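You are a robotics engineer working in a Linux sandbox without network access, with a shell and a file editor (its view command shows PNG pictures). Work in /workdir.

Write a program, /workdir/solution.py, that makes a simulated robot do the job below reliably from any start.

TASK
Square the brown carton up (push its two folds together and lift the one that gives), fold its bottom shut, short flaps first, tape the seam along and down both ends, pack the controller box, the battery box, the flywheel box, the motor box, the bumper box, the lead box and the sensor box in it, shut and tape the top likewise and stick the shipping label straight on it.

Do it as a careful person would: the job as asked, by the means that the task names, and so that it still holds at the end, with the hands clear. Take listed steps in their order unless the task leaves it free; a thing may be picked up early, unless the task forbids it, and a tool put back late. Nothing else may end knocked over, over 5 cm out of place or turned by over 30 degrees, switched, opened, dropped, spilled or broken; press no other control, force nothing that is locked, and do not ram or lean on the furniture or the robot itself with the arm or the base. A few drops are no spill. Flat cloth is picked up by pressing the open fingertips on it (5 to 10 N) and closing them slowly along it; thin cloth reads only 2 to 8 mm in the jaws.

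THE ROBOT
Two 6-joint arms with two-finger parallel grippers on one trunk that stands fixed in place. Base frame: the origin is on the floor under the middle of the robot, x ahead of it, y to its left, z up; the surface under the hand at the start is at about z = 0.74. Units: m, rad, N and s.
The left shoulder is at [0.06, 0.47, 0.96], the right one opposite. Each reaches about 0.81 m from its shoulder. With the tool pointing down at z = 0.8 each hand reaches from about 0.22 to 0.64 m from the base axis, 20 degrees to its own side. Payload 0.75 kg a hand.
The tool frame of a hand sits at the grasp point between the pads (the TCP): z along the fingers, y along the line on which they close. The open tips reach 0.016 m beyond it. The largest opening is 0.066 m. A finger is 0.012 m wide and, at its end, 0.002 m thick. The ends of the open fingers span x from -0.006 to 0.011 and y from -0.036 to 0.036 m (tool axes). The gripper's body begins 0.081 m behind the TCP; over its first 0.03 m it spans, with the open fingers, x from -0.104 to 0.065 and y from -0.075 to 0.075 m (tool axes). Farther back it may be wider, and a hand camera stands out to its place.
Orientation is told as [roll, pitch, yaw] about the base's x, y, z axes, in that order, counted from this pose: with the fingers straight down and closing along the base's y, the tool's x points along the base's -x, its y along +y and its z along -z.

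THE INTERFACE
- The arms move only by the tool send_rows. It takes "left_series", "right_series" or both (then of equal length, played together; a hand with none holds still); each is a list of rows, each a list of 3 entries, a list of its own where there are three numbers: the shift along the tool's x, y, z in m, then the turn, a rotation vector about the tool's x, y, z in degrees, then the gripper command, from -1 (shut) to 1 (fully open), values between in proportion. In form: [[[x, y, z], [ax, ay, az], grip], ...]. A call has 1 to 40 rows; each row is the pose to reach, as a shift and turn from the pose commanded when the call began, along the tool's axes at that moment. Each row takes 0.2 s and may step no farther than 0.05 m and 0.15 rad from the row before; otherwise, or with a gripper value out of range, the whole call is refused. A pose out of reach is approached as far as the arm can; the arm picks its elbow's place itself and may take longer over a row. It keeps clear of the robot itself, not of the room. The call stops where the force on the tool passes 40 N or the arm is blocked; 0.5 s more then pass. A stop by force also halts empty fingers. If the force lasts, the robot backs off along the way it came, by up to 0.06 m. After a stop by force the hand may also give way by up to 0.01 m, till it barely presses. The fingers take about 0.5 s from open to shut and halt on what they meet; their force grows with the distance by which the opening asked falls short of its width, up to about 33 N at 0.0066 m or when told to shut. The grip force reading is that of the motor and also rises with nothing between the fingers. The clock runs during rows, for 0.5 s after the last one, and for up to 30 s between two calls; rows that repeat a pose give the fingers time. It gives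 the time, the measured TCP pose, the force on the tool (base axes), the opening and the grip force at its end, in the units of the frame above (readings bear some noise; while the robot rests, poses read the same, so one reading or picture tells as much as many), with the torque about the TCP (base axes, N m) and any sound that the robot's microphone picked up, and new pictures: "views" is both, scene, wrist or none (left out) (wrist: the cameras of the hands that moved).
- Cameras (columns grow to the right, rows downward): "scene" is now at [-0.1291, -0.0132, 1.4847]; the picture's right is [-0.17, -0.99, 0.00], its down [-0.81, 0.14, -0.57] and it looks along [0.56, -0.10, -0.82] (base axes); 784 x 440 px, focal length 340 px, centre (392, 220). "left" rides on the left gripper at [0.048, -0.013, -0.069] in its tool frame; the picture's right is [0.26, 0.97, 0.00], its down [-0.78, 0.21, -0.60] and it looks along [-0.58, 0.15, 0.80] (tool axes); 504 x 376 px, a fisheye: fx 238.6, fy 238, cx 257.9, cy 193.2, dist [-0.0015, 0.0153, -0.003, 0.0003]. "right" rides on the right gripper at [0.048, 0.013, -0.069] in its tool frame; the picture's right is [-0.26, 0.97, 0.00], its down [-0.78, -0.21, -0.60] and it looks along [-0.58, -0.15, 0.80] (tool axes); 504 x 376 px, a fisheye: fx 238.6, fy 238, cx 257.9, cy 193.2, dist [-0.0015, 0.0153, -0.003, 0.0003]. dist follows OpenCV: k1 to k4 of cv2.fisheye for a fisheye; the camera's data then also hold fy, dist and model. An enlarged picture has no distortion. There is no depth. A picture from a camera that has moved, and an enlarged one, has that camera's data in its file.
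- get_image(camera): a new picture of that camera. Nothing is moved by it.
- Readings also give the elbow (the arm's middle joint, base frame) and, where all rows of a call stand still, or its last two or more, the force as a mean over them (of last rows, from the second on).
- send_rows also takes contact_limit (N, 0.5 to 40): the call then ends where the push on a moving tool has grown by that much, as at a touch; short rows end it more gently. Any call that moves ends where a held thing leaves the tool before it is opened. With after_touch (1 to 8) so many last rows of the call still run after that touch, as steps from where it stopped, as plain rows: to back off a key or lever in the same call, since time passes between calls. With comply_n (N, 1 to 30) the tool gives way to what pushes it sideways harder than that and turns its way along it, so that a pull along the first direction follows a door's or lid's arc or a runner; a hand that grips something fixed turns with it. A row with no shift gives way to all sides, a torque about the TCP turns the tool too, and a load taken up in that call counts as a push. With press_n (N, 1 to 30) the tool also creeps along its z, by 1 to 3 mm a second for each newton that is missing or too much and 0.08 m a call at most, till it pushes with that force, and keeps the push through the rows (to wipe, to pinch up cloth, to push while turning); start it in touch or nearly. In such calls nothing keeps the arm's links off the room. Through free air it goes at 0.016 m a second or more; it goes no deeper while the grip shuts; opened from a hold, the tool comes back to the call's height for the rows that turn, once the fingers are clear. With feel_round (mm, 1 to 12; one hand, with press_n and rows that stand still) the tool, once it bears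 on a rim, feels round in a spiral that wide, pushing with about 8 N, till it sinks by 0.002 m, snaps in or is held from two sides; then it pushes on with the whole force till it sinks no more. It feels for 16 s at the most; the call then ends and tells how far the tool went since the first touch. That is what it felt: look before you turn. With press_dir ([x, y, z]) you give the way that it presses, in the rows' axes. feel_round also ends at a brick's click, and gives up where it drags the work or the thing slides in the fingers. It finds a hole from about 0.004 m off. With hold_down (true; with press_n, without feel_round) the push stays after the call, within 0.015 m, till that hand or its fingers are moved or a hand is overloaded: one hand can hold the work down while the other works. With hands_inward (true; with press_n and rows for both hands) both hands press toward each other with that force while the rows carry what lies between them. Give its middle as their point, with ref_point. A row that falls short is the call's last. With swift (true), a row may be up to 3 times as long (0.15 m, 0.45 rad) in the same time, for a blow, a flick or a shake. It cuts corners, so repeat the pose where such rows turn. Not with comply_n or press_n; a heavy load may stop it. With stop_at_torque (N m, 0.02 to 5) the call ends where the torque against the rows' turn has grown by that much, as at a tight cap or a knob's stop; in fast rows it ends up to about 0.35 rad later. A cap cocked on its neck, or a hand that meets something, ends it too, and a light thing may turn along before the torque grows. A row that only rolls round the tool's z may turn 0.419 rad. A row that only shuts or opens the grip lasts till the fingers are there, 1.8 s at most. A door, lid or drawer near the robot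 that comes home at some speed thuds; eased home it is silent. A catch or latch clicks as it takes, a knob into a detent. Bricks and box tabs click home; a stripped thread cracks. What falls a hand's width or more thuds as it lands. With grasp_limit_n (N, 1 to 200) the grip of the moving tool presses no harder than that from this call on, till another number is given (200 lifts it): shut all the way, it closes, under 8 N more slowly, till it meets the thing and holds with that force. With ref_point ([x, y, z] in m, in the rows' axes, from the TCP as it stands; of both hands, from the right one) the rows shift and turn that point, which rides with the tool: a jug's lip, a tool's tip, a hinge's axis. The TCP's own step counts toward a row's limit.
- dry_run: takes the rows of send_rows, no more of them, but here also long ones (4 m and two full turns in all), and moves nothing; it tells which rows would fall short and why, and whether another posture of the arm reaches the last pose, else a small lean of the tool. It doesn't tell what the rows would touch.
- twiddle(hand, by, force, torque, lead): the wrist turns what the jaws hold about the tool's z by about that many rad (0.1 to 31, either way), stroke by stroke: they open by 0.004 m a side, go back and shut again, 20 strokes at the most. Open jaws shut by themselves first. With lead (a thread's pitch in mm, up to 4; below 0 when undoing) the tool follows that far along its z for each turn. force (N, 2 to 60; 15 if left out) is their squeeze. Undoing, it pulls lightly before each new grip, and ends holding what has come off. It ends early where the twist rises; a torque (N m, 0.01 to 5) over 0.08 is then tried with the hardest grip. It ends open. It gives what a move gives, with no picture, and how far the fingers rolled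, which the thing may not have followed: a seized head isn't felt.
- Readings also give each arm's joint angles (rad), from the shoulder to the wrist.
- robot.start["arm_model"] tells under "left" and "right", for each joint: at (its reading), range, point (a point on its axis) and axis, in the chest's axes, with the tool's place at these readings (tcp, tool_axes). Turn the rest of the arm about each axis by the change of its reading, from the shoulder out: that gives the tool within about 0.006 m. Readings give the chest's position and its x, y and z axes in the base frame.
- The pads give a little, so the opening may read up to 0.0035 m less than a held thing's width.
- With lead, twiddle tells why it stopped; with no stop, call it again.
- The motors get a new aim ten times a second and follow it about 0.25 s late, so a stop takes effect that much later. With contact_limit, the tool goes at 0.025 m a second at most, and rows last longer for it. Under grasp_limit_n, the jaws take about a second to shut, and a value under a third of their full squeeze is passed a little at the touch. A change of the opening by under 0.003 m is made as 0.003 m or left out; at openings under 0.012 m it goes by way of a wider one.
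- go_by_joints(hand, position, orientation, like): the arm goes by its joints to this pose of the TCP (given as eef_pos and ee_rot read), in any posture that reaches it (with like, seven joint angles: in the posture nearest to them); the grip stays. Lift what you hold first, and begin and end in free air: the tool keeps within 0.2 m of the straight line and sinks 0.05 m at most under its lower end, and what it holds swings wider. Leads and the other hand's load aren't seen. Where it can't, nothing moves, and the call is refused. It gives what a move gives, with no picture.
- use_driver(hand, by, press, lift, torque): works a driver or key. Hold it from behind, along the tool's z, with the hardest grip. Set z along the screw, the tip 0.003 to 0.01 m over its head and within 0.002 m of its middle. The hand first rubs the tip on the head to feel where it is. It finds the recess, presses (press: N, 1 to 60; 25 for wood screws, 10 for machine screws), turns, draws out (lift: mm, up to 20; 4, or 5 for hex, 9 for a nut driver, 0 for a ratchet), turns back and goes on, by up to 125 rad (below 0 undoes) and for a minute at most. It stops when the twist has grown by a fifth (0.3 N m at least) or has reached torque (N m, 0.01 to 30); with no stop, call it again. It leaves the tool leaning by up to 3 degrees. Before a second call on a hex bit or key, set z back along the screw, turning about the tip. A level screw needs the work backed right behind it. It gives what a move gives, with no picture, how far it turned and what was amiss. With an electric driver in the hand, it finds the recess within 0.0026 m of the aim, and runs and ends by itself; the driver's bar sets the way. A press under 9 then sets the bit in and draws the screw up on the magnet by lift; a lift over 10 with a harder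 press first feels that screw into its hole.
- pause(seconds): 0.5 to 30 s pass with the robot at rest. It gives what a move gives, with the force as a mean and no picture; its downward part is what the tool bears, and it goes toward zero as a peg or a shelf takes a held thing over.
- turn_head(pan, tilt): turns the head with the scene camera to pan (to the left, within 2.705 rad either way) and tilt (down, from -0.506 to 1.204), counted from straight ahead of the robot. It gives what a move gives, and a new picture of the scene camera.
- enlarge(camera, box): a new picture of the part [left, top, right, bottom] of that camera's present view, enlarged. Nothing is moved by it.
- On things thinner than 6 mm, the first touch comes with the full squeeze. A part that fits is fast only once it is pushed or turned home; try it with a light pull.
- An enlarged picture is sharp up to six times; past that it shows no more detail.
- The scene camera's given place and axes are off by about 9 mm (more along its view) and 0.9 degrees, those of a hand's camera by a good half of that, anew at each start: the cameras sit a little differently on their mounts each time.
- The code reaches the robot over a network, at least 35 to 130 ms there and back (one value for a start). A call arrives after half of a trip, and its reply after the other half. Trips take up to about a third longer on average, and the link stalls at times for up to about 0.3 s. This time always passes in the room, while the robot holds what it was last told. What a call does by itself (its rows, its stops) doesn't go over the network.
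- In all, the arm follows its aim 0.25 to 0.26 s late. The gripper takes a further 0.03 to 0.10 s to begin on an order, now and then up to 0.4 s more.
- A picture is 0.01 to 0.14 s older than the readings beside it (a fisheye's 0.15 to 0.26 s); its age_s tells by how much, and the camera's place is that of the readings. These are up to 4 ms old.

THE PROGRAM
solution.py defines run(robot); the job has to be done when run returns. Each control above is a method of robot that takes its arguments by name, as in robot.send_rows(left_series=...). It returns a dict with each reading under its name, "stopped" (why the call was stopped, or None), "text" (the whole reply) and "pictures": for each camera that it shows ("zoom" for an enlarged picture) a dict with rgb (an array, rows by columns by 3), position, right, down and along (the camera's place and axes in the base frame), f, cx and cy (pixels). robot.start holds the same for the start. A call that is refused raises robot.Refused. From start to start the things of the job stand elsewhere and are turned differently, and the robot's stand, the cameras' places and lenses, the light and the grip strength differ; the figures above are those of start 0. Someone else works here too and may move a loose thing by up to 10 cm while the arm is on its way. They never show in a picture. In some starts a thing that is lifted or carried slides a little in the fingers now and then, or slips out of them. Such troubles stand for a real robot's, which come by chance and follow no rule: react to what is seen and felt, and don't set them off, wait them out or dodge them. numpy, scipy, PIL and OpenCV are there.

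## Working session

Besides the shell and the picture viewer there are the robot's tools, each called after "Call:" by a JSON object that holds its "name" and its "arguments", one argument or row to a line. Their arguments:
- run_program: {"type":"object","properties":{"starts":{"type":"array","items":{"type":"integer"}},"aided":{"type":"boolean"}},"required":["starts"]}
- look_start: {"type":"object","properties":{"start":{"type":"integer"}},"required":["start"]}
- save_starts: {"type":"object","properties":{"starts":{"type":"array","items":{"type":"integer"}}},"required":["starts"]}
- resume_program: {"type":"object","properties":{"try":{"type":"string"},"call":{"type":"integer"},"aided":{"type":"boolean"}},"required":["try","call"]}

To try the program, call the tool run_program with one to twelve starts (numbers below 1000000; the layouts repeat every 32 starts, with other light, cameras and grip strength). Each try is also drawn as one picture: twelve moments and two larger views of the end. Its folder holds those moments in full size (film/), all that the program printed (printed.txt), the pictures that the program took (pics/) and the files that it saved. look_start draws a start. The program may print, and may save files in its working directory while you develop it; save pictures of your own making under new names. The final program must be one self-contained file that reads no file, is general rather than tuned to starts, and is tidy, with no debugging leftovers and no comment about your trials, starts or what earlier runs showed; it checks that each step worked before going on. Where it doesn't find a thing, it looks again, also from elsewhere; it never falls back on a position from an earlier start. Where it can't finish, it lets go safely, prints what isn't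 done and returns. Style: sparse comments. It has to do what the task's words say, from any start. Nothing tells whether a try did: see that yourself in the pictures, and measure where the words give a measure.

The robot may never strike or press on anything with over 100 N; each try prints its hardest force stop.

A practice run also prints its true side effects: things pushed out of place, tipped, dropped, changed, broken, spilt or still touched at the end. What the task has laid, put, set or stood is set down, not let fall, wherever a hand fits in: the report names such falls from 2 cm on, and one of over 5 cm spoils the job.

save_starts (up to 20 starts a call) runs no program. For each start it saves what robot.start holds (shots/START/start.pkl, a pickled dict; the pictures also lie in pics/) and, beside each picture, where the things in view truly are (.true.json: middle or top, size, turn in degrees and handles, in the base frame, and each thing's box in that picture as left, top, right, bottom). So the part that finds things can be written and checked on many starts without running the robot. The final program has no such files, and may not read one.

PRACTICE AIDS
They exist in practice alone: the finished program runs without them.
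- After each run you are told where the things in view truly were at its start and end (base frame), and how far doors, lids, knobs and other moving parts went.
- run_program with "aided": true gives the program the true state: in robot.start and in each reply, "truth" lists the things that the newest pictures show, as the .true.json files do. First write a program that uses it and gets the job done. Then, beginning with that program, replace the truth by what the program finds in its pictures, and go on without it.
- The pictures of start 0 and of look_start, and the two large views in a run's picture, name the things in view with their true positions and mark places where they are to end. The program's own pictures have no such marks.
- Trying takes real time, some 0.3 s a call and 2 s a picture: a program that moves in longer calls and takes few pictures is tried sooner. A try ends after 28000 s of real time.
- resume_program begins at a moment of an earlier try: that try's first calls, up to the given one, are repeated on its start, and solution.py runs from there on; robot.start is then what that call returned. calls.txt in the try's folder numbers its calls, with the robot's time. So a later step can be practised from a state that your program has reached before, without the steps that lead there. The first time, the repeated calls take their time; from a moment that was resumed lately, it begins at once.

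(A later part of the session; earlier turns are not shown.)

```bash
cd /workdir && ls && wc -l src/*.py && cat mk.sh && cat src/core.py
```

```text
exp
fake.py
mk.sh
mont.py
old
pics
plan1.py
runs
shots
show.sh
solution.py
src
start0
tools.py
  126 src/base0.py
  477 src/core.py
   94 src/dev.py
  263 src/job.py
  331 src/see.py
 1291 total
#!/bin/bash
# mk.sh "step1 step2 ..." [resume.ck] [extra.py]
cd /workdir; cat src/core.py src/see.py src/job.py src/dev.py $3 > solution.py
python3 - "$1" "$2" <<'PY'
import sys,pickle,zlib
f=open('solution.py','a'); f.write('\ndef run(robot): dev_run(robot, %r)\n'%sys.argv[1].split())
if sys.argv[2]:
    b=open(sys.argv[2],'rb').read(); f.write('STATE = %r\n'%b); print('resume',sys.argv[2].split('/')[1],'at call',pickle.loads(zlib.decompress(b))[0])
PY
python3 -m pyflakes solution.py 2>/dev/null | grep -i undefined; python3 -c "compile(open('solution.py').read(),'s','exec')"
"""Erects a flat carton, tapes its bottom, packs seven boxes in it, tapes its top and labels it."""
import itertools

import cv2
import numpy as np
from scipy.ndimage import map_coordinates
from scipy.optimize import least_squares
from scipy.spatial.transform import Rotation

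HANDS = ("left", "right")
SIDE = {"left": -1.0, "right": 1.0}
OTHER = {"left": "right", "right": "left"}
TABLE = 0.74
TIP = 0.016
OPEN, SHUT = 0.066, 0.0
EX, EY, EZ = np.eye(3)
DOWN = np.diag([-1.0, 1.0, -1.0])
LIMITS = np.array([[-3.054, 3.054], [-1.815, 1.2217], [0.035, 3.106],
                   [-3.054, 3.054], [-1.832, 2.199], [-3.054, 3.054]])
COMPLIANCE = np.array([0.005, 0.0055, 0.004, 0.008, 0.005, 0.03])
REST = np.array([-0.3, -0.36, 1.9, 0.0, 1.4, 0.0])
CORNERS = np.array(list(itertools.product((-1.0, 1.0), repeat=3)))
rad = np.radians


class Failed(Exception):
    pass


# ------------------------------------------------------------------ geometry

def vec(*a):
    return np.array(a, float)


def norm(v):
    return np.linalg.norm(v, axis=-1)


def unit(v):
    return v / norm(v)[..., None]


def wrap(a, period=2 * np.pi):
    return (a + period / 2) % period - period / 2


def heading(degrees):
    return vec(np.cos(rad(degrees)), np.sin(rad(degrees)), 0)


def expm(v):
    return cv2.Rodrigues(np.array(v, float))[0]


def logm(R):
    return Rotation.from_matrix(R).as_rotvec()


def about(axis):
    K = np.cross(np.eye(3), axis)

    def turn(a):
        a = np.asarray(a)[..., None, None]
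        return np.eye(3) + np.sin(a) * K + (1 - np.cos(a)) * (K @ K)
    return turn


rot_x, rot_y, rot_z = about(EX), about(EY), about(EZ)


def frame(z, x=None, y=None):
    """Axes with the given z and, as nearly as can be, the given x or y."""
    z = unit(z)
    x = np.cross(y, z) if x is None else x
    x = unit(x - z * (x @ z))
    return np.column_stack([x, np.cross(z, x), z])


def camera_axes(picture):
    return np.column_stack([picture["right"], picture["down"], picture["along"]])


def leaning(toward, degrees):
    """Finger direction of a hand whose wrist leans from the vertical toward a level direction."""
    return -EZ * np.cos(rad(degrees)) - toward * np.sin(rad(degrees))


class Pose:
    """A pose of the TCP, with the opening asked for and the force that the hand is to exert."""

    def __init__(self, p, R, gap=None, push=(0, 0, 0)):
        self.p, self.R, self.gap, self.push = p, R, gap, np.array(push, float)

    def moved(self, shift=0.0, gap=None, push=(0, 0, 0)):
        return Pose(self.p + shift, self.R, self.gap if gap is None else gap, push)

    @property
    def tip(self):
        return self.p + TIP * self.R[:, 2]


def tip_at(p, R, gap=None, push=(0, 0, 0)):
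    return Pose(p - TIP * R[:, 2], R, gap, push)


class Block:
    """An upright cuboid; yaw is in degrees."""

    def __init__(self, centre, yaw, size):
        self.centre, self.yaw, self.size = np.array(centre, float), yaw, np.array(size, float)
        self.R = rot_z(rad(yaw))

    @property
    def top(self):
        return self.centre[2] + self.size[2] / 2

    def corners(self):
        return self.centre + (CORNERS * self.size / 2) @ self.R.T

    def gap(self, other):
        """The clear width between two footprints, along the best of their sides' directions."""
        axes = np.hstack([self.R[:, :2], other.R[:, :2]])
        spans = sum(b.size[:2] / 2 @ np.abs(b.R[:, :2].T @ axes) for b in (self, other))
        return (np.abs((self.centre - other.centre) @ axes) - spans).max()

    def distance(self, points):
        d = np.abs((points - self.centre) @ self.R) - self.size / 2
        return norm(np.maximum(d, 0)) + np.minimum(d.max(-1), 0)


# ------------------------------------------------------------------ kinematics

def shoulder(h):
    return vec(0.06, -0.47 * SIDE[h], 0.96)


def fk(h, q):
    """TCP, tool axes, elbow and wrist centre at the joint angles q (one set or many)."""
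    q, s = np.moveaxis(q, -1, 0), SIDE[h]
    A = rot_z(s * q[0])
    elbow = shoulder(h) + A @ rot_y(q[1]) @ vec(0.06, 0, 0.3)
    B = A @ rot_y(q[1] + q[2])
    wrist = elbow + 0.3 * B[..., 2]
    R = B @ rot_z(s * q[3]) @ rot_y(q[4]) @ rot_z(s * q[5])
    return wrist + 0.1997 * R[..., 2], R, elbow, wrist


def ik(h, p, R):
    """Both wrist postures for one pose or many; NaN where the arm is too short."""
    s = SIDE[h]
    d = p - 0.1997 * R[..., 2] - shoulder(h)
    upper, fore, crank = np.hypot(0.06, 0.3), 0.3, np.arctan(0.2)
    c = (norm(d) ** 2 - upper ** 2 - fore ** 2) / (2 * upper * fore)
    bend, turn = np.arccos(np.where(np.abs(c) < 1, c, np.nan)), np.arctan2(d[..., 1], d[..., 0])
    lean = (np.arctan2(norm(d[..., :2]), d[..., 2]) - crank
            - np.arctan2(fore * np.sin(bend), upper + fore * np.cos(bend)))
    M = rot_y(-lean - bend - crank) @ rot_z(-turn) @ R
    a, b = np.arctan2(M[..., 1, 2], M[..., 0, 2]), np.arccos(np.clip(M[..., 2, 2], -1, 1))
    g = np.arctan2(M[..., 2, 1], -M[..., 2, 0])
    arm = (s * turn, lean, bend + crank)
    return np.array([np.stack([*arm, s * a, b, s * g], -1),
                     np.stack([*arm, wrap(s * a + np.pi), -b, wrap(s * g + np.pi)], -1)])


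def margin(q):
    return np.nan_to_num(np.minimum(q - LIMITS[:, 0], LIMITS[:, 1] - q).min(-1), nan=-9.0)


def jacobian(h, q):
    p, R, elbow, wrist = fk(h, q)
    s = SIDE[h]
    pitch = rot_z(s * q[0]) @ EY
    fore = unit(wrist - elbow)
    axes = np.array([s * EZ, pitch, pitch, s * fore, expm(fore * s * q[3]) @ pitch, s * R[:, 2]])
    points = np.array([shoulder(h), shoulder(h), elbow, wrist, wrist, wrist])
    return np.hstack([np.cross(axes, p - points), axes]).T


def hand_balls(gap):
    """Balls (x, y, z, radius) in the tool frame that cover the hand."""
    fingers = [(0.002, s * (gap / 2 + y), z, r) for y, z, r in
               ((-0.001, 0.009, 0.007), (0.001, -0.008, 0.011), (0.003, -0.028, 0.017), (0.006, -0.052, 0.023)) for s in (-1, 1)]
    rail = [(0, y, -0.09, 0.025) for y in np.linspace(-0.056, 0.056, 5)]
    cameras = [(-0.087, 0, -0.108, 0.034), (-0.05, 0, -0.11, 0.028), (0.055, 0, -0.079, 0.013)]
    return np.array(fingers + rail + cameras + [(0, 0, z, 0.036) for z in (-0.13, -0.165, -0.2)])


def steps_between(a, b, shift, turn):
    angle = np.arccos(np.clip((np.trace(a.R.T @ b.R) - 1) / 2, -1, 1))
    return int(max(1, np.ceil(norm(a.p - b.p) / shift), np.ceil(angle / turn)))


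def between(a, b, n):
    spin = logm(a.R.T @ b.R)
    gap = a.gap if b.gap is None else b.gap
    return [Pose(a.p + (b.p - a.p) * t, a.R @ expm(spin * t), gap if a.gap is None else a.gap + (gap - a.gap) * t,
                 a.push + (b.push - a.push) * t) for t in np.arange(1, n + 1) / n]


def densify(path, shift=0.03, turn=0.15):
    out = path[:1]
    for pose in path[1:]:
        out = out + between(out[-1], pose, steps_between(out[-1], pose, shift, turn))
    return out


class Arm:
    """One arm: its calibration, what it holds, and the model of its soft joints."""

    def __init__(self, name, q, picture):
        self.name = name
        p, R = fk(name, q)[:2]
        self.eye = (picture["position"] - p) @ R, R.T @ camera_axes(picture)
        self.offset, self.base, self.mount = np.zeros(6), np.zeros(3), np.zeros(6)
        self.gap = OPEN
        self.carry()
        self.lose(q)

    def carry(self, balls=(), weight=0.0, balance=(0, 0, 0), point=(0, 0, TIP)):
        """What the hand holds, and the point that pushes, in the tool frame."""
        self.load, self.weight = np.reshape(balls, (-1, 4)), weight
        self.balance, self.point = np.array(balance, float), np.array(point, float)

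    def lose(self, q):
        self.want, self.sent, self.eased = q.copy(), q.copy(), q.copy()
        self.way, self.trim, self.push = np.zeros(6), np.zeros(6), np.zeros(3)
        self.anchored = False

    def pose(self, q):
        p, R = fk(self.name, q + self.offset)[:2]
        return Pose(p + self.base, R, self.gap, self.push)

    def postures(self, path):
        return ik(self.name, np.array([a.p for a in path]) - self.base, np.array([a.R for a in path])) - self.offset

    def track(self, path, q):
        """Joint angles along the poses, going on from q."""
        out = []
        for pair in self.postures(path).swapaxes(0, 1):
            change = wrap(pair - q)
            q = q + change[np.argmin(np.abs(change).sum(1))]
            out.append(q)
        return np.array(out)

    def balls(self, Q, gap=None):
        p, R, elbow, wrist = fk(self.name, Q + self.offset)
        hand = np.vstack([hand_balls(self.gap if gap is None else gap), self.load])
        links = [elbow + (wrist - elbow) * t for t in (0.85, 0.65, 0.45, 0.25, 0.0)]
        centres = np.concatenate([p[:, None] + hand[:, :3] @ R.swapaxes(1, 2), np.stack(links, 1)], 1)
        return centres + self.base, np.r_[hand[:, 3], [0.04] * 5]

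    def command(self, q, push):
        self.want, self.push = q.copy(), push
        p, R, elbow, wrist = fk(self.name, q)
        lift = self.weight * EZ
        wrench = np.r_[push + lift, np.cross(R @ self.point, push) + np.cross(R @ self.balance, lift)]
        if wrench.any():
            q = q + COMPLIANCE * (wrench @ jacobian(self.name, q))
        self.way = np.clip(self.way + (q - self.eased) / 0.004, -1, 1)
        self.eased = q
        reach = (np.array([elbow, wrist, wrist + 0.08 * R[:, 2]]) - shoulder(self.name)) @ rot_z(SIDE[self.name] * q[0])[:, 0]
        torque = 9.81 * reach @ vec(0.93, 0.45, 0.8)
        friction = vec(0.0035, 0.004 + 0.002 * abs(torque), 0.009, 0.007, 0.0045, 0.005)
        sag = vec(0, 0.0033 * torque, 0.004, 0, 0.001, 0)
        return np.clip(q + friction * self.way - sag + self.trim, LIMITS[:, 0] + 0.004, LIMITS[:, 1] - 0.004)


# ------------------------------------------------------------------ motion

class Rig:
    """Moves the arms in calibrated coordinates, round the things that it knows of."""

    def __init__(self, robot):
        self.robot = robot
        self.last = robot.start
        self.arm = {h: Arm(h, self.joints(h), robot.start["pictures"][h]) for h in HANDS}
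        self.things = {"deck": Block((-0.31, 0, 0.42), 0, (1, 1.6, 0.835)), "mast": Block((-0.17, 0, 1.2), 0, (0.16, 0.2, 0.8))}
        self.heard = ""
        self.random = np.random.default_rng(0)

    def joints(self, h):
        return np.array(self.last[h + "_joint angles"], float)[[0, 1, 3, 4, 5, 6]]

    def pose(self, h):
        return self.arm[h].pose(self.joints(h))

    def aim(self, h):
        return self.arm[h].pose(self.arm[h].want)

    def lag(self, h):
        return self.aim(h).tip - self.pose(h).tip

    def width(self, h):
        return self.last[h + "_grip_width"]

    def force(self, h):
        return np.array(self.last[h + "_force"], float)

    def pause(self, seconds):
        self.last = self.robot.pause(seconds=seconds)

    def play(self, tracks, **options):
        """Sends each hand's list of (joint angles, opening, push) as rows; False if the robot stopped short."""
        rows = {h: [] for h in tracks}
        before = {h: self.arm[h].sent for h in tracks}
        for step in zip(*tracks.values()):
            after = {h: self.arm[h].command(q, push) for h, (q, _, push) in zip(tracks, step)}
            n = max(self.rows_needed(h, before[h], after[h], 0.045, 0.135, 1) for h in tracks)
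            for h, (_, gap, _) in zip(tracks, step):
                rows[h] += [(q, gap) for q in np.linspace(before[h], after[h], n + 1)[1:]]
            before = after
        for i in range(0, len(rows[next(iter(rows))]), 40):
            series = {}
            for h in tracks:
                arm, part = self.arm[h], rows[h][i:i + 40]
                p0, R0 = fk(h, arm.sent)[:2]
                p, R = fk(h, np.array([q for q, _ in part]))[:2]
                series[h + "_series"] = [[a.tolist(), b.tolist(), float(np.clip(2 * gap / OPEN - 1, -1, 1))] for a, b, (_, gap)
                                         in zip((p - p0) @ R0, np.degrees(logm(R0.T @ R)), part)]
                arm.sent, arm.gap = part[-1]
            self.last = self.robot.send_rows(**series, **options)
            self.heard += self.last["text"]
            astray = any(np.abs(self.joints(h) - self.arm[h].sent).max() > 0.7 for h in tracks)
            if self.last["stopped"] or astray or "out of reach" in self.last["text"]:
                for h in tracks:
                    self.arm[h].lose(self.joints(h))
                return False
        return True

    @staticmethod
    def rows_needed(h, qa, qb, shift, turn, samples=12):
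        p, R = fk(h, np.linspace(qa, qb, samples + 1))[:2]
        angles = np.arccos(np.clip((np.einsum("nij,nij->n", R[1:], R[:-1]) - 1) / 2, -1, 1))
        return max(1, int(np.ceil(samples * max(norm(np.diff(p, axis=0)).max() / shift, angles.max() / turn))))

    def move(self, left=None, right=None, shift=0.02, turn=0.08, **options):
        """Straight lines through poses; lists for both hands are of equal length and run together."""
        paths = {h: w if isinstance(w, list) else [w] for h, w in zip(HANDS, (left, right)) if w is not None}
        dense = {h: [self.aim(h)] for h in paths}
        for leg in zip(*paths.values()):
            n = max(steps_between(dense[h][-1], to, shift, turn) for h, to in zip(paths, leg))
            for h, to in zip(paths, leg):
                dense[h] += between(dense[h][-1], to, n)
        tracks = {}
        for h, path in dense.items():
            Q = self.arm[h].track(path[1:], self.arm[h].want)
            if margin(Q).min() < -0.02:
                raise Failed(f"the {h} hand cannot reach {np.round(path[-1].p, 3)}")
            tracks[h] = [(q, a.gap, a.push) for q, a in zip(Q, path[1:])]
        return self.play(tracks, **options)

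    def grip(self, rows=1, **gaps):
        return self.play({h: [(self.arm[h].want, gap, self.arm[h].push)] * rows for h, gap in gaps.items()})

    def settle(self, *hands, within=0.0015, tries=3):
        """In free air: trims the commands until the readings are where they should be."""
        for _ in range(tries):
            off = [h for h in hands if norm(self.lag(h)) > within or norm(logm(self.pose(h).R.T @ self.aim(h).R)) > 0.015]
            if not off:
                return
            for h in off:
                arm = self.arm[h]
                error = arm.want - self.joints(h)
                back = (error * arm.way < 0) & (np.abs(error) > 0.002)
                arm.trim = np.clip(arm.trim + np.where(back, 0.0, error), -0.05, 0.05)
                arm.way = np.where(back, arm.way + np.sign(error) * 1.2, arm.way)
            self.grip(**{h: self.arm[h].gap for h in off})

    def clearance(self, h, Q, ignore=(), gap=None):
        """Least distance of the arm and its load from the table, the things and the other arm, for each posture."""
        centres, radii = self.arm[h].balls(Q, gap)
        height = centres[..., 2] - TABLE + 0.015 * (np.arange(len(radii)) < 4)
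        gaps = [height] + [b.distance(centres) for name, b in self.things.items() if name not in ignore]
        if OTHER[h] not in ignore:
            theirs, sizes = self.arm[OTHER[h]].balls(self.joints(OTHER[h])[None])
            gaps.append((norm(centres[:, :, None] - theirs[0]) - sizes).min(-1))
        column = shoulder(h) + (centres[:, -1] - shoulder(h)) * vec(-0.2, 0, 0.2, 0.4, 0.6)[:, None, None]
        own = (norm(centres[:, :-5] - column[:, :, None]) - radii[:-5]).min((0, 2)) - 0.07
        return np.minimum((np.min(gaps, 0) - radii).min(-1), own)

    def route(self, h, goal):
        start = self.arm[h].want
        ends = self.clearance(h, np.array([start, goal])) - 0.003

        def free(a, b):
            Q = np.linspace(a, b, int(np.abs((b - a) * vec(25, 25, 20, 8, 10, 6)).max()) + 3)
            need = np.minimum(ends[0] + 0.02 * norm(Q - start), ends[1] + 0.02 * norm(Q - goal))
            return (self.clearance(h, Q) > np.minimum(need, 0.02)).all()

        if free(start, goal):
            return [goal]
        out, back = [], []
        for spread in (0.15, 0.3, 0.5, 0.8):
            mix = np.clip(self.random.uniform(-0.3, 1.3, (80, 1)), 0, 1)
            vias = start + (goal - start) * mix + self.random.normal(0, spread, (80, 6)) - spread * np.eye(6)[1]
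            vias = vias[(margin(vias) > 0.1) & (self.clearance(h, vias) > 0.03)]
            for via in sorted(vias, key=lambda q: norm(q - start) + norm(q - goal))[:30]:
                reached, leads = free(start, via), free(via, goal)
                if reached and leads:
                    return [via, goal]
                out, back = out + [via] * int(reached), back + [via] * int(leads)
            for a, b in sorted(itertools.product(out, back), key=lambda ab: norm(ab[0] - ab[1]))[:20]:
                if free(a, b):
                    return [a, b, goal]
        raise Failed(f"no free way for the {h} arm")

    def jump(self, h, q):
        """The robot's own joint move: it passes the straight wrist, and leaves the command exactly known."""
        arm = self.arm[h]
        sent = arm.command(q, np.zeros(3))
        p, R = fk(h, sent)[:2]
        try:
            self.last = self.robot.go_by_joints(hand=h, position=p.tolist(), like=np.insert(sent, 2, 0).tolist(),
                                                orientation=Rotation.from_matrix(R @ DOWN).as_euler("xyz").tolist())
        except self.robot.Refused:
            arm.lose(self.joints(h))
            return False
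        if self.last["stopped"] or np.abs(self.joints(h) - sent).max() > 0.3:
            arm.lose(self.joints(h))
            return False
        arm.sent, arm.anchored = sent, True
        return True

    def swing(self, h, goal, pace):
        arm = self.arm[h]
        start = arm.want
        if start[4] * goal[4] < 0 or min(abs(start[4]), abs(goal[4])) < 0.2:
            n = self.rows_needed(h, start, goal, 0.25, 1.5)
            return all(self.jump(h, q) for q in np.linspace(start, goal, n + 1)[1:])
        n = self.rows_needed(h, start, goal, 0.034 * pace, 0.1 * pace) + 2
        ease = [t - np.sin(2 * np.pi * t) / (4 * np.pi) for t in np.arange(1, n + 1) / n]
        return self.play({h: [(start + (goal - start) * t, arm.gap, np.zeros(3)) for t in ease]})

    def travel(self, h, goal, pace=1.0):
        """Through free air to these joint angles."""
        arm = self.arm[h]
        for _ in range(4):
            arm.trim = np.zeros(6)
            if np.abs(goal - arm.want).max() < 1e-3 or all(self.swing(h, q, pace) for q in self.route(h, goal)):
                if not arm.anchored:
                    self.jump(h, goal)
                return
        raise Failed(f"the {h} arm is held up on its way")

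    def rate(self, h, path, ignore=()):
        """How well the arm can follow a path (0: not at all), and the joint angles to begin it with."""
        arm, best = self.arm[h], (0.0, None)
        if not margin(arm.postures(path)).max(0).min() > 0.03:
            return best
        path = densify(path)
        gap = max(arm.gap if a.gap is None else a.gap for a in path)
        for q in arm.postures(path[:1])[:, 0]:
            Q = arm.track(path, q)
            joints = min(margin(Q).min() - 0.03, Q[:, 2].min() - 0.4, 0.3)
            wrist = min(np.abs(Q[:, 4]).min() - 0.1, 0.9 - np.abs(np.diff(Q, axis=0)).max(initial=0), 0.3)
            room = min(20 * self.clearance(h, Q, ignore, gap).min(), 0.3) if joints > 0 and wrist > 0 else 0
            if room > 0:
                score = 1 + np.sqrt(0.3 * vec(joints, wrist, room)).sum() - 0.005 * np.abs(q - arm.want).sum()
                best = max(best, (score, q), key=lambda b: b[0])
        return best

    def ranked(self, h, build, options, cost=None, ignore=()):
        """(option, first joint angles) for the options whose paths the arm can follow, the best first."""
        rated = [(*self.rate(h, build(*option), ignore), option) for option in options]
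        rated = [(score - (cost(*option) if cost else 0), option, q) for score, q, option in rated if score]
        return [(option, q) for _, option, q in sorted(rated, key=lambda r: -r[0])]

    def choose(self, h, build, options, cost=None, ignore=()):
        found = self.ranked(h, build, options, cost, ignore)
        if not found:
            raise Failed(f"the {h} hand finds no posture for its work")
        return found[0]

    def rest(self, *hands):
        for h in hands:
            self.travel(h, REST)
```

```bash
cd /workdir && cat src/job.py src/dev.py
```

```text
# ------------------------------------------------------------------ the job

BODY = vec(0.248, 0.178, 0.109)
STATIONS = {"bottom": (vec(0.378, -0.13, 0), 130), "turn": (vec(0.39, -0.05, 0), 112),
            "pack": (vec(0.375, -0.03, 0), 122), "top": (vec(0.43, -0.15, 0), 130)}


def on_table(centre, yaw, size):
    return Block((*centre[:2], TABLE + size[2] / 2), yaw, size)


def across(box, turn):
    """The width of a box between jaws that are turned so far from its length."""
    return box.size[1 - int(round(turn / 90)) % 2]


def span(box, turn, roll):
    """The widest that jaws can close on a box which they meet askew."""
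    skew = rad(abs(wrap(turn, 90)))
    return across(box, turn) / np.cos(skew) / np.cos(rad(roll)) + 0.014 * np.tan(skew)


def box_grasp(box, turn, lean, roll=0, slide=0.0):
    """The open hand round a box, its x turned from the box's length, its wrist leaning that way."""
    way = heading(box.yaw + turn)
    R = expm(way * rad(roll)) @ frame(leaning(way, lean), x=way)
    pad = box.centre + slide * way
    lowest = 0.005 + 0.01 * np.cos(rad(lean)) + 0.008 * abs(np.sin(rad(lean))) + 0.015 * abs(np.sin(rad(roll)))
    pad[2] = max(pad[2], box.top - box.size[2] + lowest)
    return Pose(pad - 0.006 * R[:, 2], R, min(OPEN, span(box, turn, roll) + 0.024))


def jaws(box):
    return Block(box.centre, box.yaw, (0.03, box.size[1] + 0.052, 0.1))


def pick_path(box, *how):
    grasp = box_grasp(box, *how)
    return [grasp.moved(0.025 * EZ - 0.055 * grasp.R[:, 2]), grasp.moved(0.028 * EZ), grasp, grasp.moved(0.06 * EZ)]


def put_path(box, *how):
    grasp = box_grasp(box, *how)
    return [grasp.moved(0.06 * EZ), grasp]


class Job:
    def __init__(self, robot):
        self.rig = Rig(robot)
        self.things = self.rig.things
        self.eyes = self.flat = self.gun = self.label = self.edges = None

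    # -------------------------------------------------------------- looking

    def calibrate(self):
        rig = self.rig
        self.things["leaflet"] = Block((0.92, 0, 0.9), 0, (0.4, 0.7, 0.4))
        self.things["clutter"] = Block((0.55, 0, 0.78), 0, (0.7, 1.4, 0.08))
        rig.rest(*HANDS)
        eyes = self.eyes = Eyes(rig)
        for _ in range(3):
            centre, yaw, _ = eyes.scene().find_flat()
            frame_points = on_table(centre, yaw, (0.47, 0.33, 0.01)).corners()
            shots = [("scene", None, eyes.scene(frame_points))]
            centre, yaw, _ = shots[0][2].find_flat(centre, yaw)
            for h in HANDS:
                views = []
                for q in eyes.viewpoints(h, centre, 8):
                    rig.travel(h, q)
                    views.append((h, eyes.hand(h), rig.joints(h)))
                rig.rest(h)
                eyes.white[h] = np.median([view.white for _, view, _ in views], 0)
                shots += [(h, q, View(view.picture, view.position, view.axes, eyes.white[h])) for _, view, q in views]
            pickle.dump(([(h, q, v.picture) for h, q, v in shots], eyes.whole, rig.robot.truth), open("cal.dat", "wb"))  #D
            (centre, yaw), shares = eyes.calibrate(shots, centre, yaw)
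            now = eyes.scene(frame_points).find_flat(centre, yaw)
            if np.median(shares) > 0.4 and now[2] > 0.5 and norm(now[0] - centre) < 0.004:
                self.flat = now[:2]
                del self.things["clutter"]
                return
        raise Failed("the cameras cannot be calibrated on the flat carton")

    def floor_at(self, point):
        return TABLE + 0.011 * ("flat" in self.things and self.things["flat"].distance(vec(*point[:2], TABLE + 0.005)) < 0)

    def spot_box(self, view, name, near=None):
        box, share = view.find_box(name, near, TABLE if near is None else self.floor_at(near))
        if near is None and box and self.floor_at(box.centre) > TABLE:
            box, share = view.find_box(name, box.centre, self.floor_at(box.centre))
        cmp_box(self.rig, name, box, share, near is not None)  #D
        if share > 0.5:
            self.things[name] = box
        return share > 0.5

    def survey(self):
        """Finds the table's edges and all the things of the job."""
        eyes = self.eyes
        self.edges = eyes.scene().find_table()
        left = eyes.scene(cuboid((0.24, 0.72), (-0.2, self.edges[1]), (TABLE,)))
        right = eyes.scene(cuboid((0.26, 0.8), (-0.66, 0.0), (TABLE, TABLE + 0.08)))
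        self.note_flat(eyes.scene(on_table(*self.flat, (0.6, 0.46, 0.01)).corners()))
        for name in BOXES:
            if not self.spot_box(left, name) and not self.spot_box(right, name):
                self.seek_box(name)
        self.note_gun(right)
        self.note_label(right)
        cmp_all(self)  #D

    def note_flat(self, view):
        centre, yaw, share = view.find_flat()
        if share < 0.45:
            raise Failed("the flat carton is not to be seen")
        self.flat, self.things["flat"] = (centre, yaw), on_table(centre, yaw, (0.41, 0.273, 0.012))

    def note_gun(self, view):
        centre, yaw, share = view.find_gun()
        if share > 0.4:
            self.gun = centre, yaw
            self.things["handle"] = on_table(centre, yaw, (0.13, 0.024, 0.046))
            self.things["roll"] = on_table(centre + rot_z(rad(yaw)) @ vec(0.155, 0.013, 0), yaw, (0.175, 0.115, 0.06))
        return share > 0.4

    def note_label(self, view):
        centre, yaw, share = view.find_label()
        if share > 0.5:
            self.label = centre, yaw
            self.things["feeder"] = on_table(centre + 0.02 * heading(yaw + 90), yaw, (0.12, 0.11, 0.075))
        return share > 0.5

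    def seek_box(self, name):
        """Looks for a box all over the table, with the arms out of the way."""
        self.rig.rest(*HANDS)
        for y in (0.3, -0.05, -0.4):
            if self.spot_box(self.eyes.scene(cuboid((0.22, 0.75), (y - 0.33, y + 0.33), (TABLE,))), name):
                return
        raise Failed(f"the {name} box is not to be seen")

    # -------------------------------------------------------------- boxes

    def grasps(self, h, name, askew=False):
        box = self.things[name]
        tilts = list(itertools.product((0, -15, 15, -30, 30), (0, -12, 12))) if askew else [(0, 0)]
        options = [(turn + skew, lean, roll) for turn in (0, 90, 180, 270) for skew, roll in tilts
                   for lean in (-30, -20, -10, 0, 10, 20, 30, 38, 45) if span(box, turn + skew, roll) < 0.0605]
        return self.rig.ranked(h, lambda *how: pick_path(box, *how), options, ignore=(name, "flat", "leaflet", OTHER[h]),
                               cost=lambda turn, lean, roll: 0.015 * abs(wrap(turn, 90)) + 0.003 * abs(lean) + 0.03 * abs(roll))

    def holds(self, h, box, how):
        return across(box, how[0]) - 0.006 < self.rig.width(h) < span(box, how[0], how[2]) + 0.003

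    def take(self, h, name, how, q):
        """Takes a box up; False if it is no longer where it was, or not in the jaws."""
        rig, planned = self.rig, self.things[name]
        rig.grip(**{h: box_grasp(planned, *how).gap})
        rig.travel(h, q)
        seen = self.spot_box(self.eyes.hand(h), name, planned.centre)
        box = self.things[name]
        turned = wrap(box.yaw - planned.yaw, 90 if box.size[0] == box.size[1] else 180)
        if not seen or box.size[2] != planned.size[2] or abs(turned) > 15:
            self.seek_box(name)
            return False
        box = Block(box.centre, planned.yaw + turned, box.size)
        _, above, grasp, lifted = pick_path(box, *how)
        rig.move(**{h: above}, shift=0.012)
        rig.settle(h)
        if rig.move(**{h: grasp}, shift=0.007):
            rig.grip(3, **{h: SHUT})
        cmp_grasp(rig, h, name, box, how)  #D
        width = across(box, how[0])
        holds = self.holds(h, box, how)
        rig.move(**{h: lifted.moved(gap=SHUT) if holds else [rig.aim(h).moved(gap=grasp.gap), lifted]}, shift=0.012)
        if not (holds and self.holds(h, box, how)):
            self.seek_box(name)
            return False
        length = box.size[:2].sum() - width
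        middles = [box.centre + k * (length - width) / 2 * heading(box.yaw + how[0]) for k in (-1, 1)]
        rig.arm[h].carry([(*(p - grasp.p) @ grasp.R, 0.55 * width) for p in middles], weight=0.8)
        self.things[name] = Block((0, 0, -1), 0, (length, width, box.size[2]))
        return True

    def put(self, h, name, spot, how, q):
        """Sets the box in the hand down; False if it was lost on the way."""
        rig = self.rig
        above, down = put_path(spot, 0, *how[1:])
        rig.travel(h, q, pace=0.8)
        holds = rig.width(h) > spot.size[1] - 0.008
        if holds:
            rig.move(**{h: down.moved(0.012 * EZ, SHUT)}, shift=0.012)
            rig.settle(h)
            rig.move(**{h: down.moved(-0.002 * EZ, SHUT)}, shift=0.004)
            holds = rig.width(h) > spot.size[1] - 0.008
        rig.arm[h].carry()
        rig.grip(2, **{h: down.gap})
        rig.move(**{h: above}, shift=0.012)
        self.things[name] = spot
        cmp_box(rig, name, spot, 1, "put")  #D
        if not holds:
            self.seek_box(name)
        return holds

    def shift_box(self, h, name, spots, askew=False):
        """Moves a box to the first of the spots (centre, yaw) that suits; False if there is none."""
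        box, rig = self.things[name], self.rig
        others = [self.things[k] for k in BOXES if k != name]
        for how, q in self.grasps(h, name, askew)[:6]:
            width = across(box, how[0])
            size = vec(box.size[:2].sum() - width, width, box.size[2])
            for centre, yaw in spots:
                spot = Block((*centre[:2], self.floor_at(centre) + size[2] / 2), yaw, size)
                if any(min(jaws(spot).gap(b), jaws(b).gap(spot)) < 0 or spot.gap(b) < 0.012 for b in others):
                    continue
                score, there = rig.rate(h, put_path(spot, 0, *how[1:]), ignore=(name, "flat", OTHER[h]))
                if score > 1.6:
                    log("shift", name, h, how, spot.centre, yaw)  #D
                    rig.rest(OTHER[h])
                    if self.take(h, name, how, q):
                        self.put(h, name, spot, how, there)
                    return True
        return False

    def work_room(self):
        """The parts of the table that the carton and the hands will need."""
        centre, yaw = self.flat
        return ([on_table(centre - 0.25 * heading(yaw), yaw, (0.12, 0.15, 0.1)), on_table(centre, yaw, (0.43, 0.3, 0.1))]
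                + [on_table(at, axis, BODY + (0.07 + 0.16 * (k == "top"), 0.07, 0)) for k, (at, axis) in STATIONS.items()])

    def parking(self, name, room):
        """Spots outside the room, those with the most space round them and in easy reach first."""
        (near, left), spots = self.edges, []
        others = [self.things[k] for k in BOXES if k != name]
        for centre in cuboid(np.arange(near + 0.05, 0.62, 0.015), np.arange(0.12, min(left - 0.04, 0.58), 0.015), (0,)):
            for yaw in (0, 90):
                spot = on_table(centre, yaw, self.things[name].size)
                rim = min(left - spot.corners()[:, 1].max(), spot.corners()[:, 0].min() - near)
                if rim > 0.018 and min(spot.gap(b) for b in room) > 0.005:
                    reach = norm(centre[:2] - shoulder("left")[:2])
                    cost = (0.4 * max(reach - 0.42, 0) - 0.1 * centre[1] - min(rim, 0.045)
                            - min(0.04, *(spot.gap(b) for b in others)) + 0.01 * (yaw > 0))
                    spots += [(cost, centre, yaw), (cost, centre, yaw + 180)]
        return [spot[1:] for spot in sorted(spots, key=lambda spot: spot[0])]

    def clear(self):
        """Moves the boxes out of the carton's way, to where the left hand can get them."""
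        relay = [(vec(x, y, 0), yaw) for x, y in ((0.37, 0.0), (0.4, 0.02), (0.34, -0.03), (0.42, -0.03)) for yaw in range(0, 360, 30)]
        for _ in range(30):
            room = self.work_room()
            astray = [k for k in BOXES if min(self.things[k].gap(b) for b in room) < 0 or not self.grasps("left", k)]
            if not astray:
                self.rig.rest(*HANDS)
                before = {k: self.things[k].centre for k in BOXES}
                self.survey()
                if all(norm(self.things[k].centre - before[k]) < 0.015 for k in BOXES):
                    return
                continue
            astray.sort(key=lambda k: (self.floor_at(self.things[k].centre) == TABLE, -self.things[k].centre[1]))
            beside = [k for k in BOXES if any(k != a and self.things[k].gap(self.things[a]) < 0.04 for a in astray)]
            if not (any(self.shift_box("left", k, self.parking(k, room)) for k in astray)
                    or any(self.shift_box(h, k, relay, askew) for askew in (False, True) for k in astray for h in HANDS[::-1])
                    or any(self.shift_box("left", k, self.parking(k, room)) for k in beside)):
                break
        raise Failed("the boxes cannot be cleared out of the way")

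# ---- dev helpers
import json, pickle, traceback
np.set_printoptions(precision=3, suppress=True, linewidth=170)
def log(*a):
    with open("log.txt", "a") as f: print(*a, file=f)
STATE = None
class Counter:
    def __init__(self, robot, n=0): self.r, self.n, self.start, self.Refused, self.truth = robot, n, robot.start, robot.Refused, {}; self.note(robot.start)
    def note(self, r):
        for t in r.get("truth", []): self.truth[t["name"]] = t
    def __getattr__(self, name):
        if name.startswith("__"): raise AttributeError(name)
        f = getattr(self.r, name)
        def call(**k):
            self.n += 1
            try: r = f(**k)
            except self.Refused as e:
                log(f"   #{self.n} {name} REFUSED {str(e)[:200]}"); raise
            self.note(r)
            if r.get("stopped"): log(f"   #{self.n} {name} STOP {r['stopped'][:120]}")
            for line in r.get("text", "").split("\n"):
                if line.strip() and "allow a turn" not in line and "stops so far" not in line and not line.startswith(("t:", "left_", "right_", "chest", "head", "truth")) and "png" not in line and name not in ("enlarge", "get_image") and not (r.get("stopped") and r["stopped"][:20] in line): log(f"   #{self.n} {name}: {line[:200]}")
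            return r
        return call
def rep(g, tag, *hands):
    for h in hands or HANDS:
        a, b = g.pose(h), g.aim(h)
        log(f"{tag} #{g.robot.n} t={g.last['t']:.0f} {h[0]} tip{a.tip} e{((a.tip-b.tip)*1000).round(0)} r{np.degrees(logm(a.R@b.R.T)).round(0)} F{g.force(h).round(0)} w{g.width(h)*1000:.1f}")
def tr(g, key="carton"):
    out = []
    for t in g.robot.truth.values():
        if key in t["name"]:
            n = t["name"].replace("brown carton ", "").replace(" flap", "").replace("bottom", "b").replace("top", "t")
            if "now" in t: out.append(f"{n}={t['now']:.0f}")
            elif "inside" not in n: out.append(f"{n}:{t.get('top', t.get('centre'))} y{t.get('yaw')} t{t.get('tilt')}")
    log("   T", "; ".join(sorted(out)))
def cmp_box(g, name, box, share, tag):
    t = g.robot.truth.get(name + " box")
    if box is None or t is None: log("   see", name, "none" if box is None else box.centre, round(share, 2), tag)
    elif tag is not False or share < 0.7: log("   see", name, {True: "near", False: "far"}.get(tag, tag), ((box.centre - t["centre"]) * 1000).round(), f"yaw {wrap(box.yaw - t['yaw'], 90):.0f} share {share:.2f}")
def cmp_grasp(g, h, name, box, how):
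    t = g.robot.truth.get(name + " box"); a = g.pose(h)
    if t: log("   grasp", name, h, how, "finger-truth y", round((a.p - t["centre"]) @ a.R[:, 1] * 1000), "box", ((box.centre - t["centre"]) * 1000).round(), "lag", (g.lag(h) * 1000).round(), "w", round((g.width(h) - across(box, how[0])) * 1000, 1))
def cmp_all(j):
    T = j.rig.robot.truth
    if not T: return
    out = [f"{k[:3]}{((j.things[k].centre - T[k + ' box']['centre'])[:2] * 1000).round()}{wrap(j.things[k].yaw - T[k + ' box']['yaw'], 90):.0f}" for k in BOXES if k + " box" in T]
    t = T.get("red tape gun")
    if t and j.gun: out.append(f"gun{((j.gun[0] - t['handles'][0])[:2] * 1000).round()}{j.gun[1] - t['yaw']:.0f}")
    t = T.get("shipping label")
    if t: out.append(f"label{((j.label[0] - t['centre'])[:2] * 1000).round()}{j.label[1] - t['yaw']:.0f}" if j.label else "NO LABEL")
    log("survey", " ".join(out), np.round(j.edges, 2))
def freeze(o, memo):
    if isinstance(o, Counter): return ("__robot__",)
    if type(o).__name__ in globals() and type(o).__module__ == __name__:
        if id(o) in memo: return ("__ref__", id(o))
        memo[id(o)] = 1
        return ("__obj__", type(o).__name__, id(o), freeze(o.__dict__, memo))
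    if isinstance(o, dict):
        if id(o) in memo: return ("__ref__", id(o))
        memo[id(o)] = o
        return ("__dict__", id(o), {k: (v * 0 if k == "rgb" else {} if k == "pictures" else freeze(v, memo)) for k, v in o.items()})
    if isinstance(o, (list, tuple)): return ("__seq__", type(o), [freeze(v, memo) for v in o])
    return o
def thaw(o, memo, robot):
    if not isinstance(o, tuple): return o
    if o[0] == "__robot__": return robot
    if o[0] == "__ref__": return memo[o[1]]
    if o[0] == "__seq__": return o[1](thaw(v, memo, robot) for v in o[2])
    if o[0] == "__dict__":
        d = memo[o[1]] = {}; d.update({k: thaw(v, memo, robot) for k, v in o[2].items()}); return d
    x = memo[o[2]] = object.__new__(globals()[o[1]]); x.__dict__ = thaw(o[3], memo, robot); return x
def ck(j, name):
    import zlib
    r = j.rig.robot; open(f"{name}.ck", "wb").write(zlib.compress(pickle.dumps((r.n, name, r.truth, freeze(j, {}))))); log(f"CK {name} #{r.n} t={j.rig.last['t']:.0f}")
def snap(j, P=(0.4, -0.05, 0.85), r=0.2, key="carton"):
    j.eyes.scene(Block(P, 0, (r, 2 * r, r)).corners())
    if key: tr(j.rig, key)
def dev_run(robot, steps):
    import zlib
    robot = Counter(robot)
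    if STATE:
        robot.n, name, robot.truth, st = pickle.loads(zlib.decompress(STATE)); robot.note(robot.start); j = thaw(st, {}, robot)
        if name in steps: steps = steps[steps.index(name) + 1:]
    else: j = Job(robot)
    try:
        for s in steps:
            if s == STOP: break
            (getattr(j, s) if hasattr(j, s) else lambda: globals()[s](j))(); ck(j, s)
        log("DONE")
    except Exception:
        log("FAIL", "".join(traceback.format_exc().splitlines(True)[-9:]))
STOP = None
```

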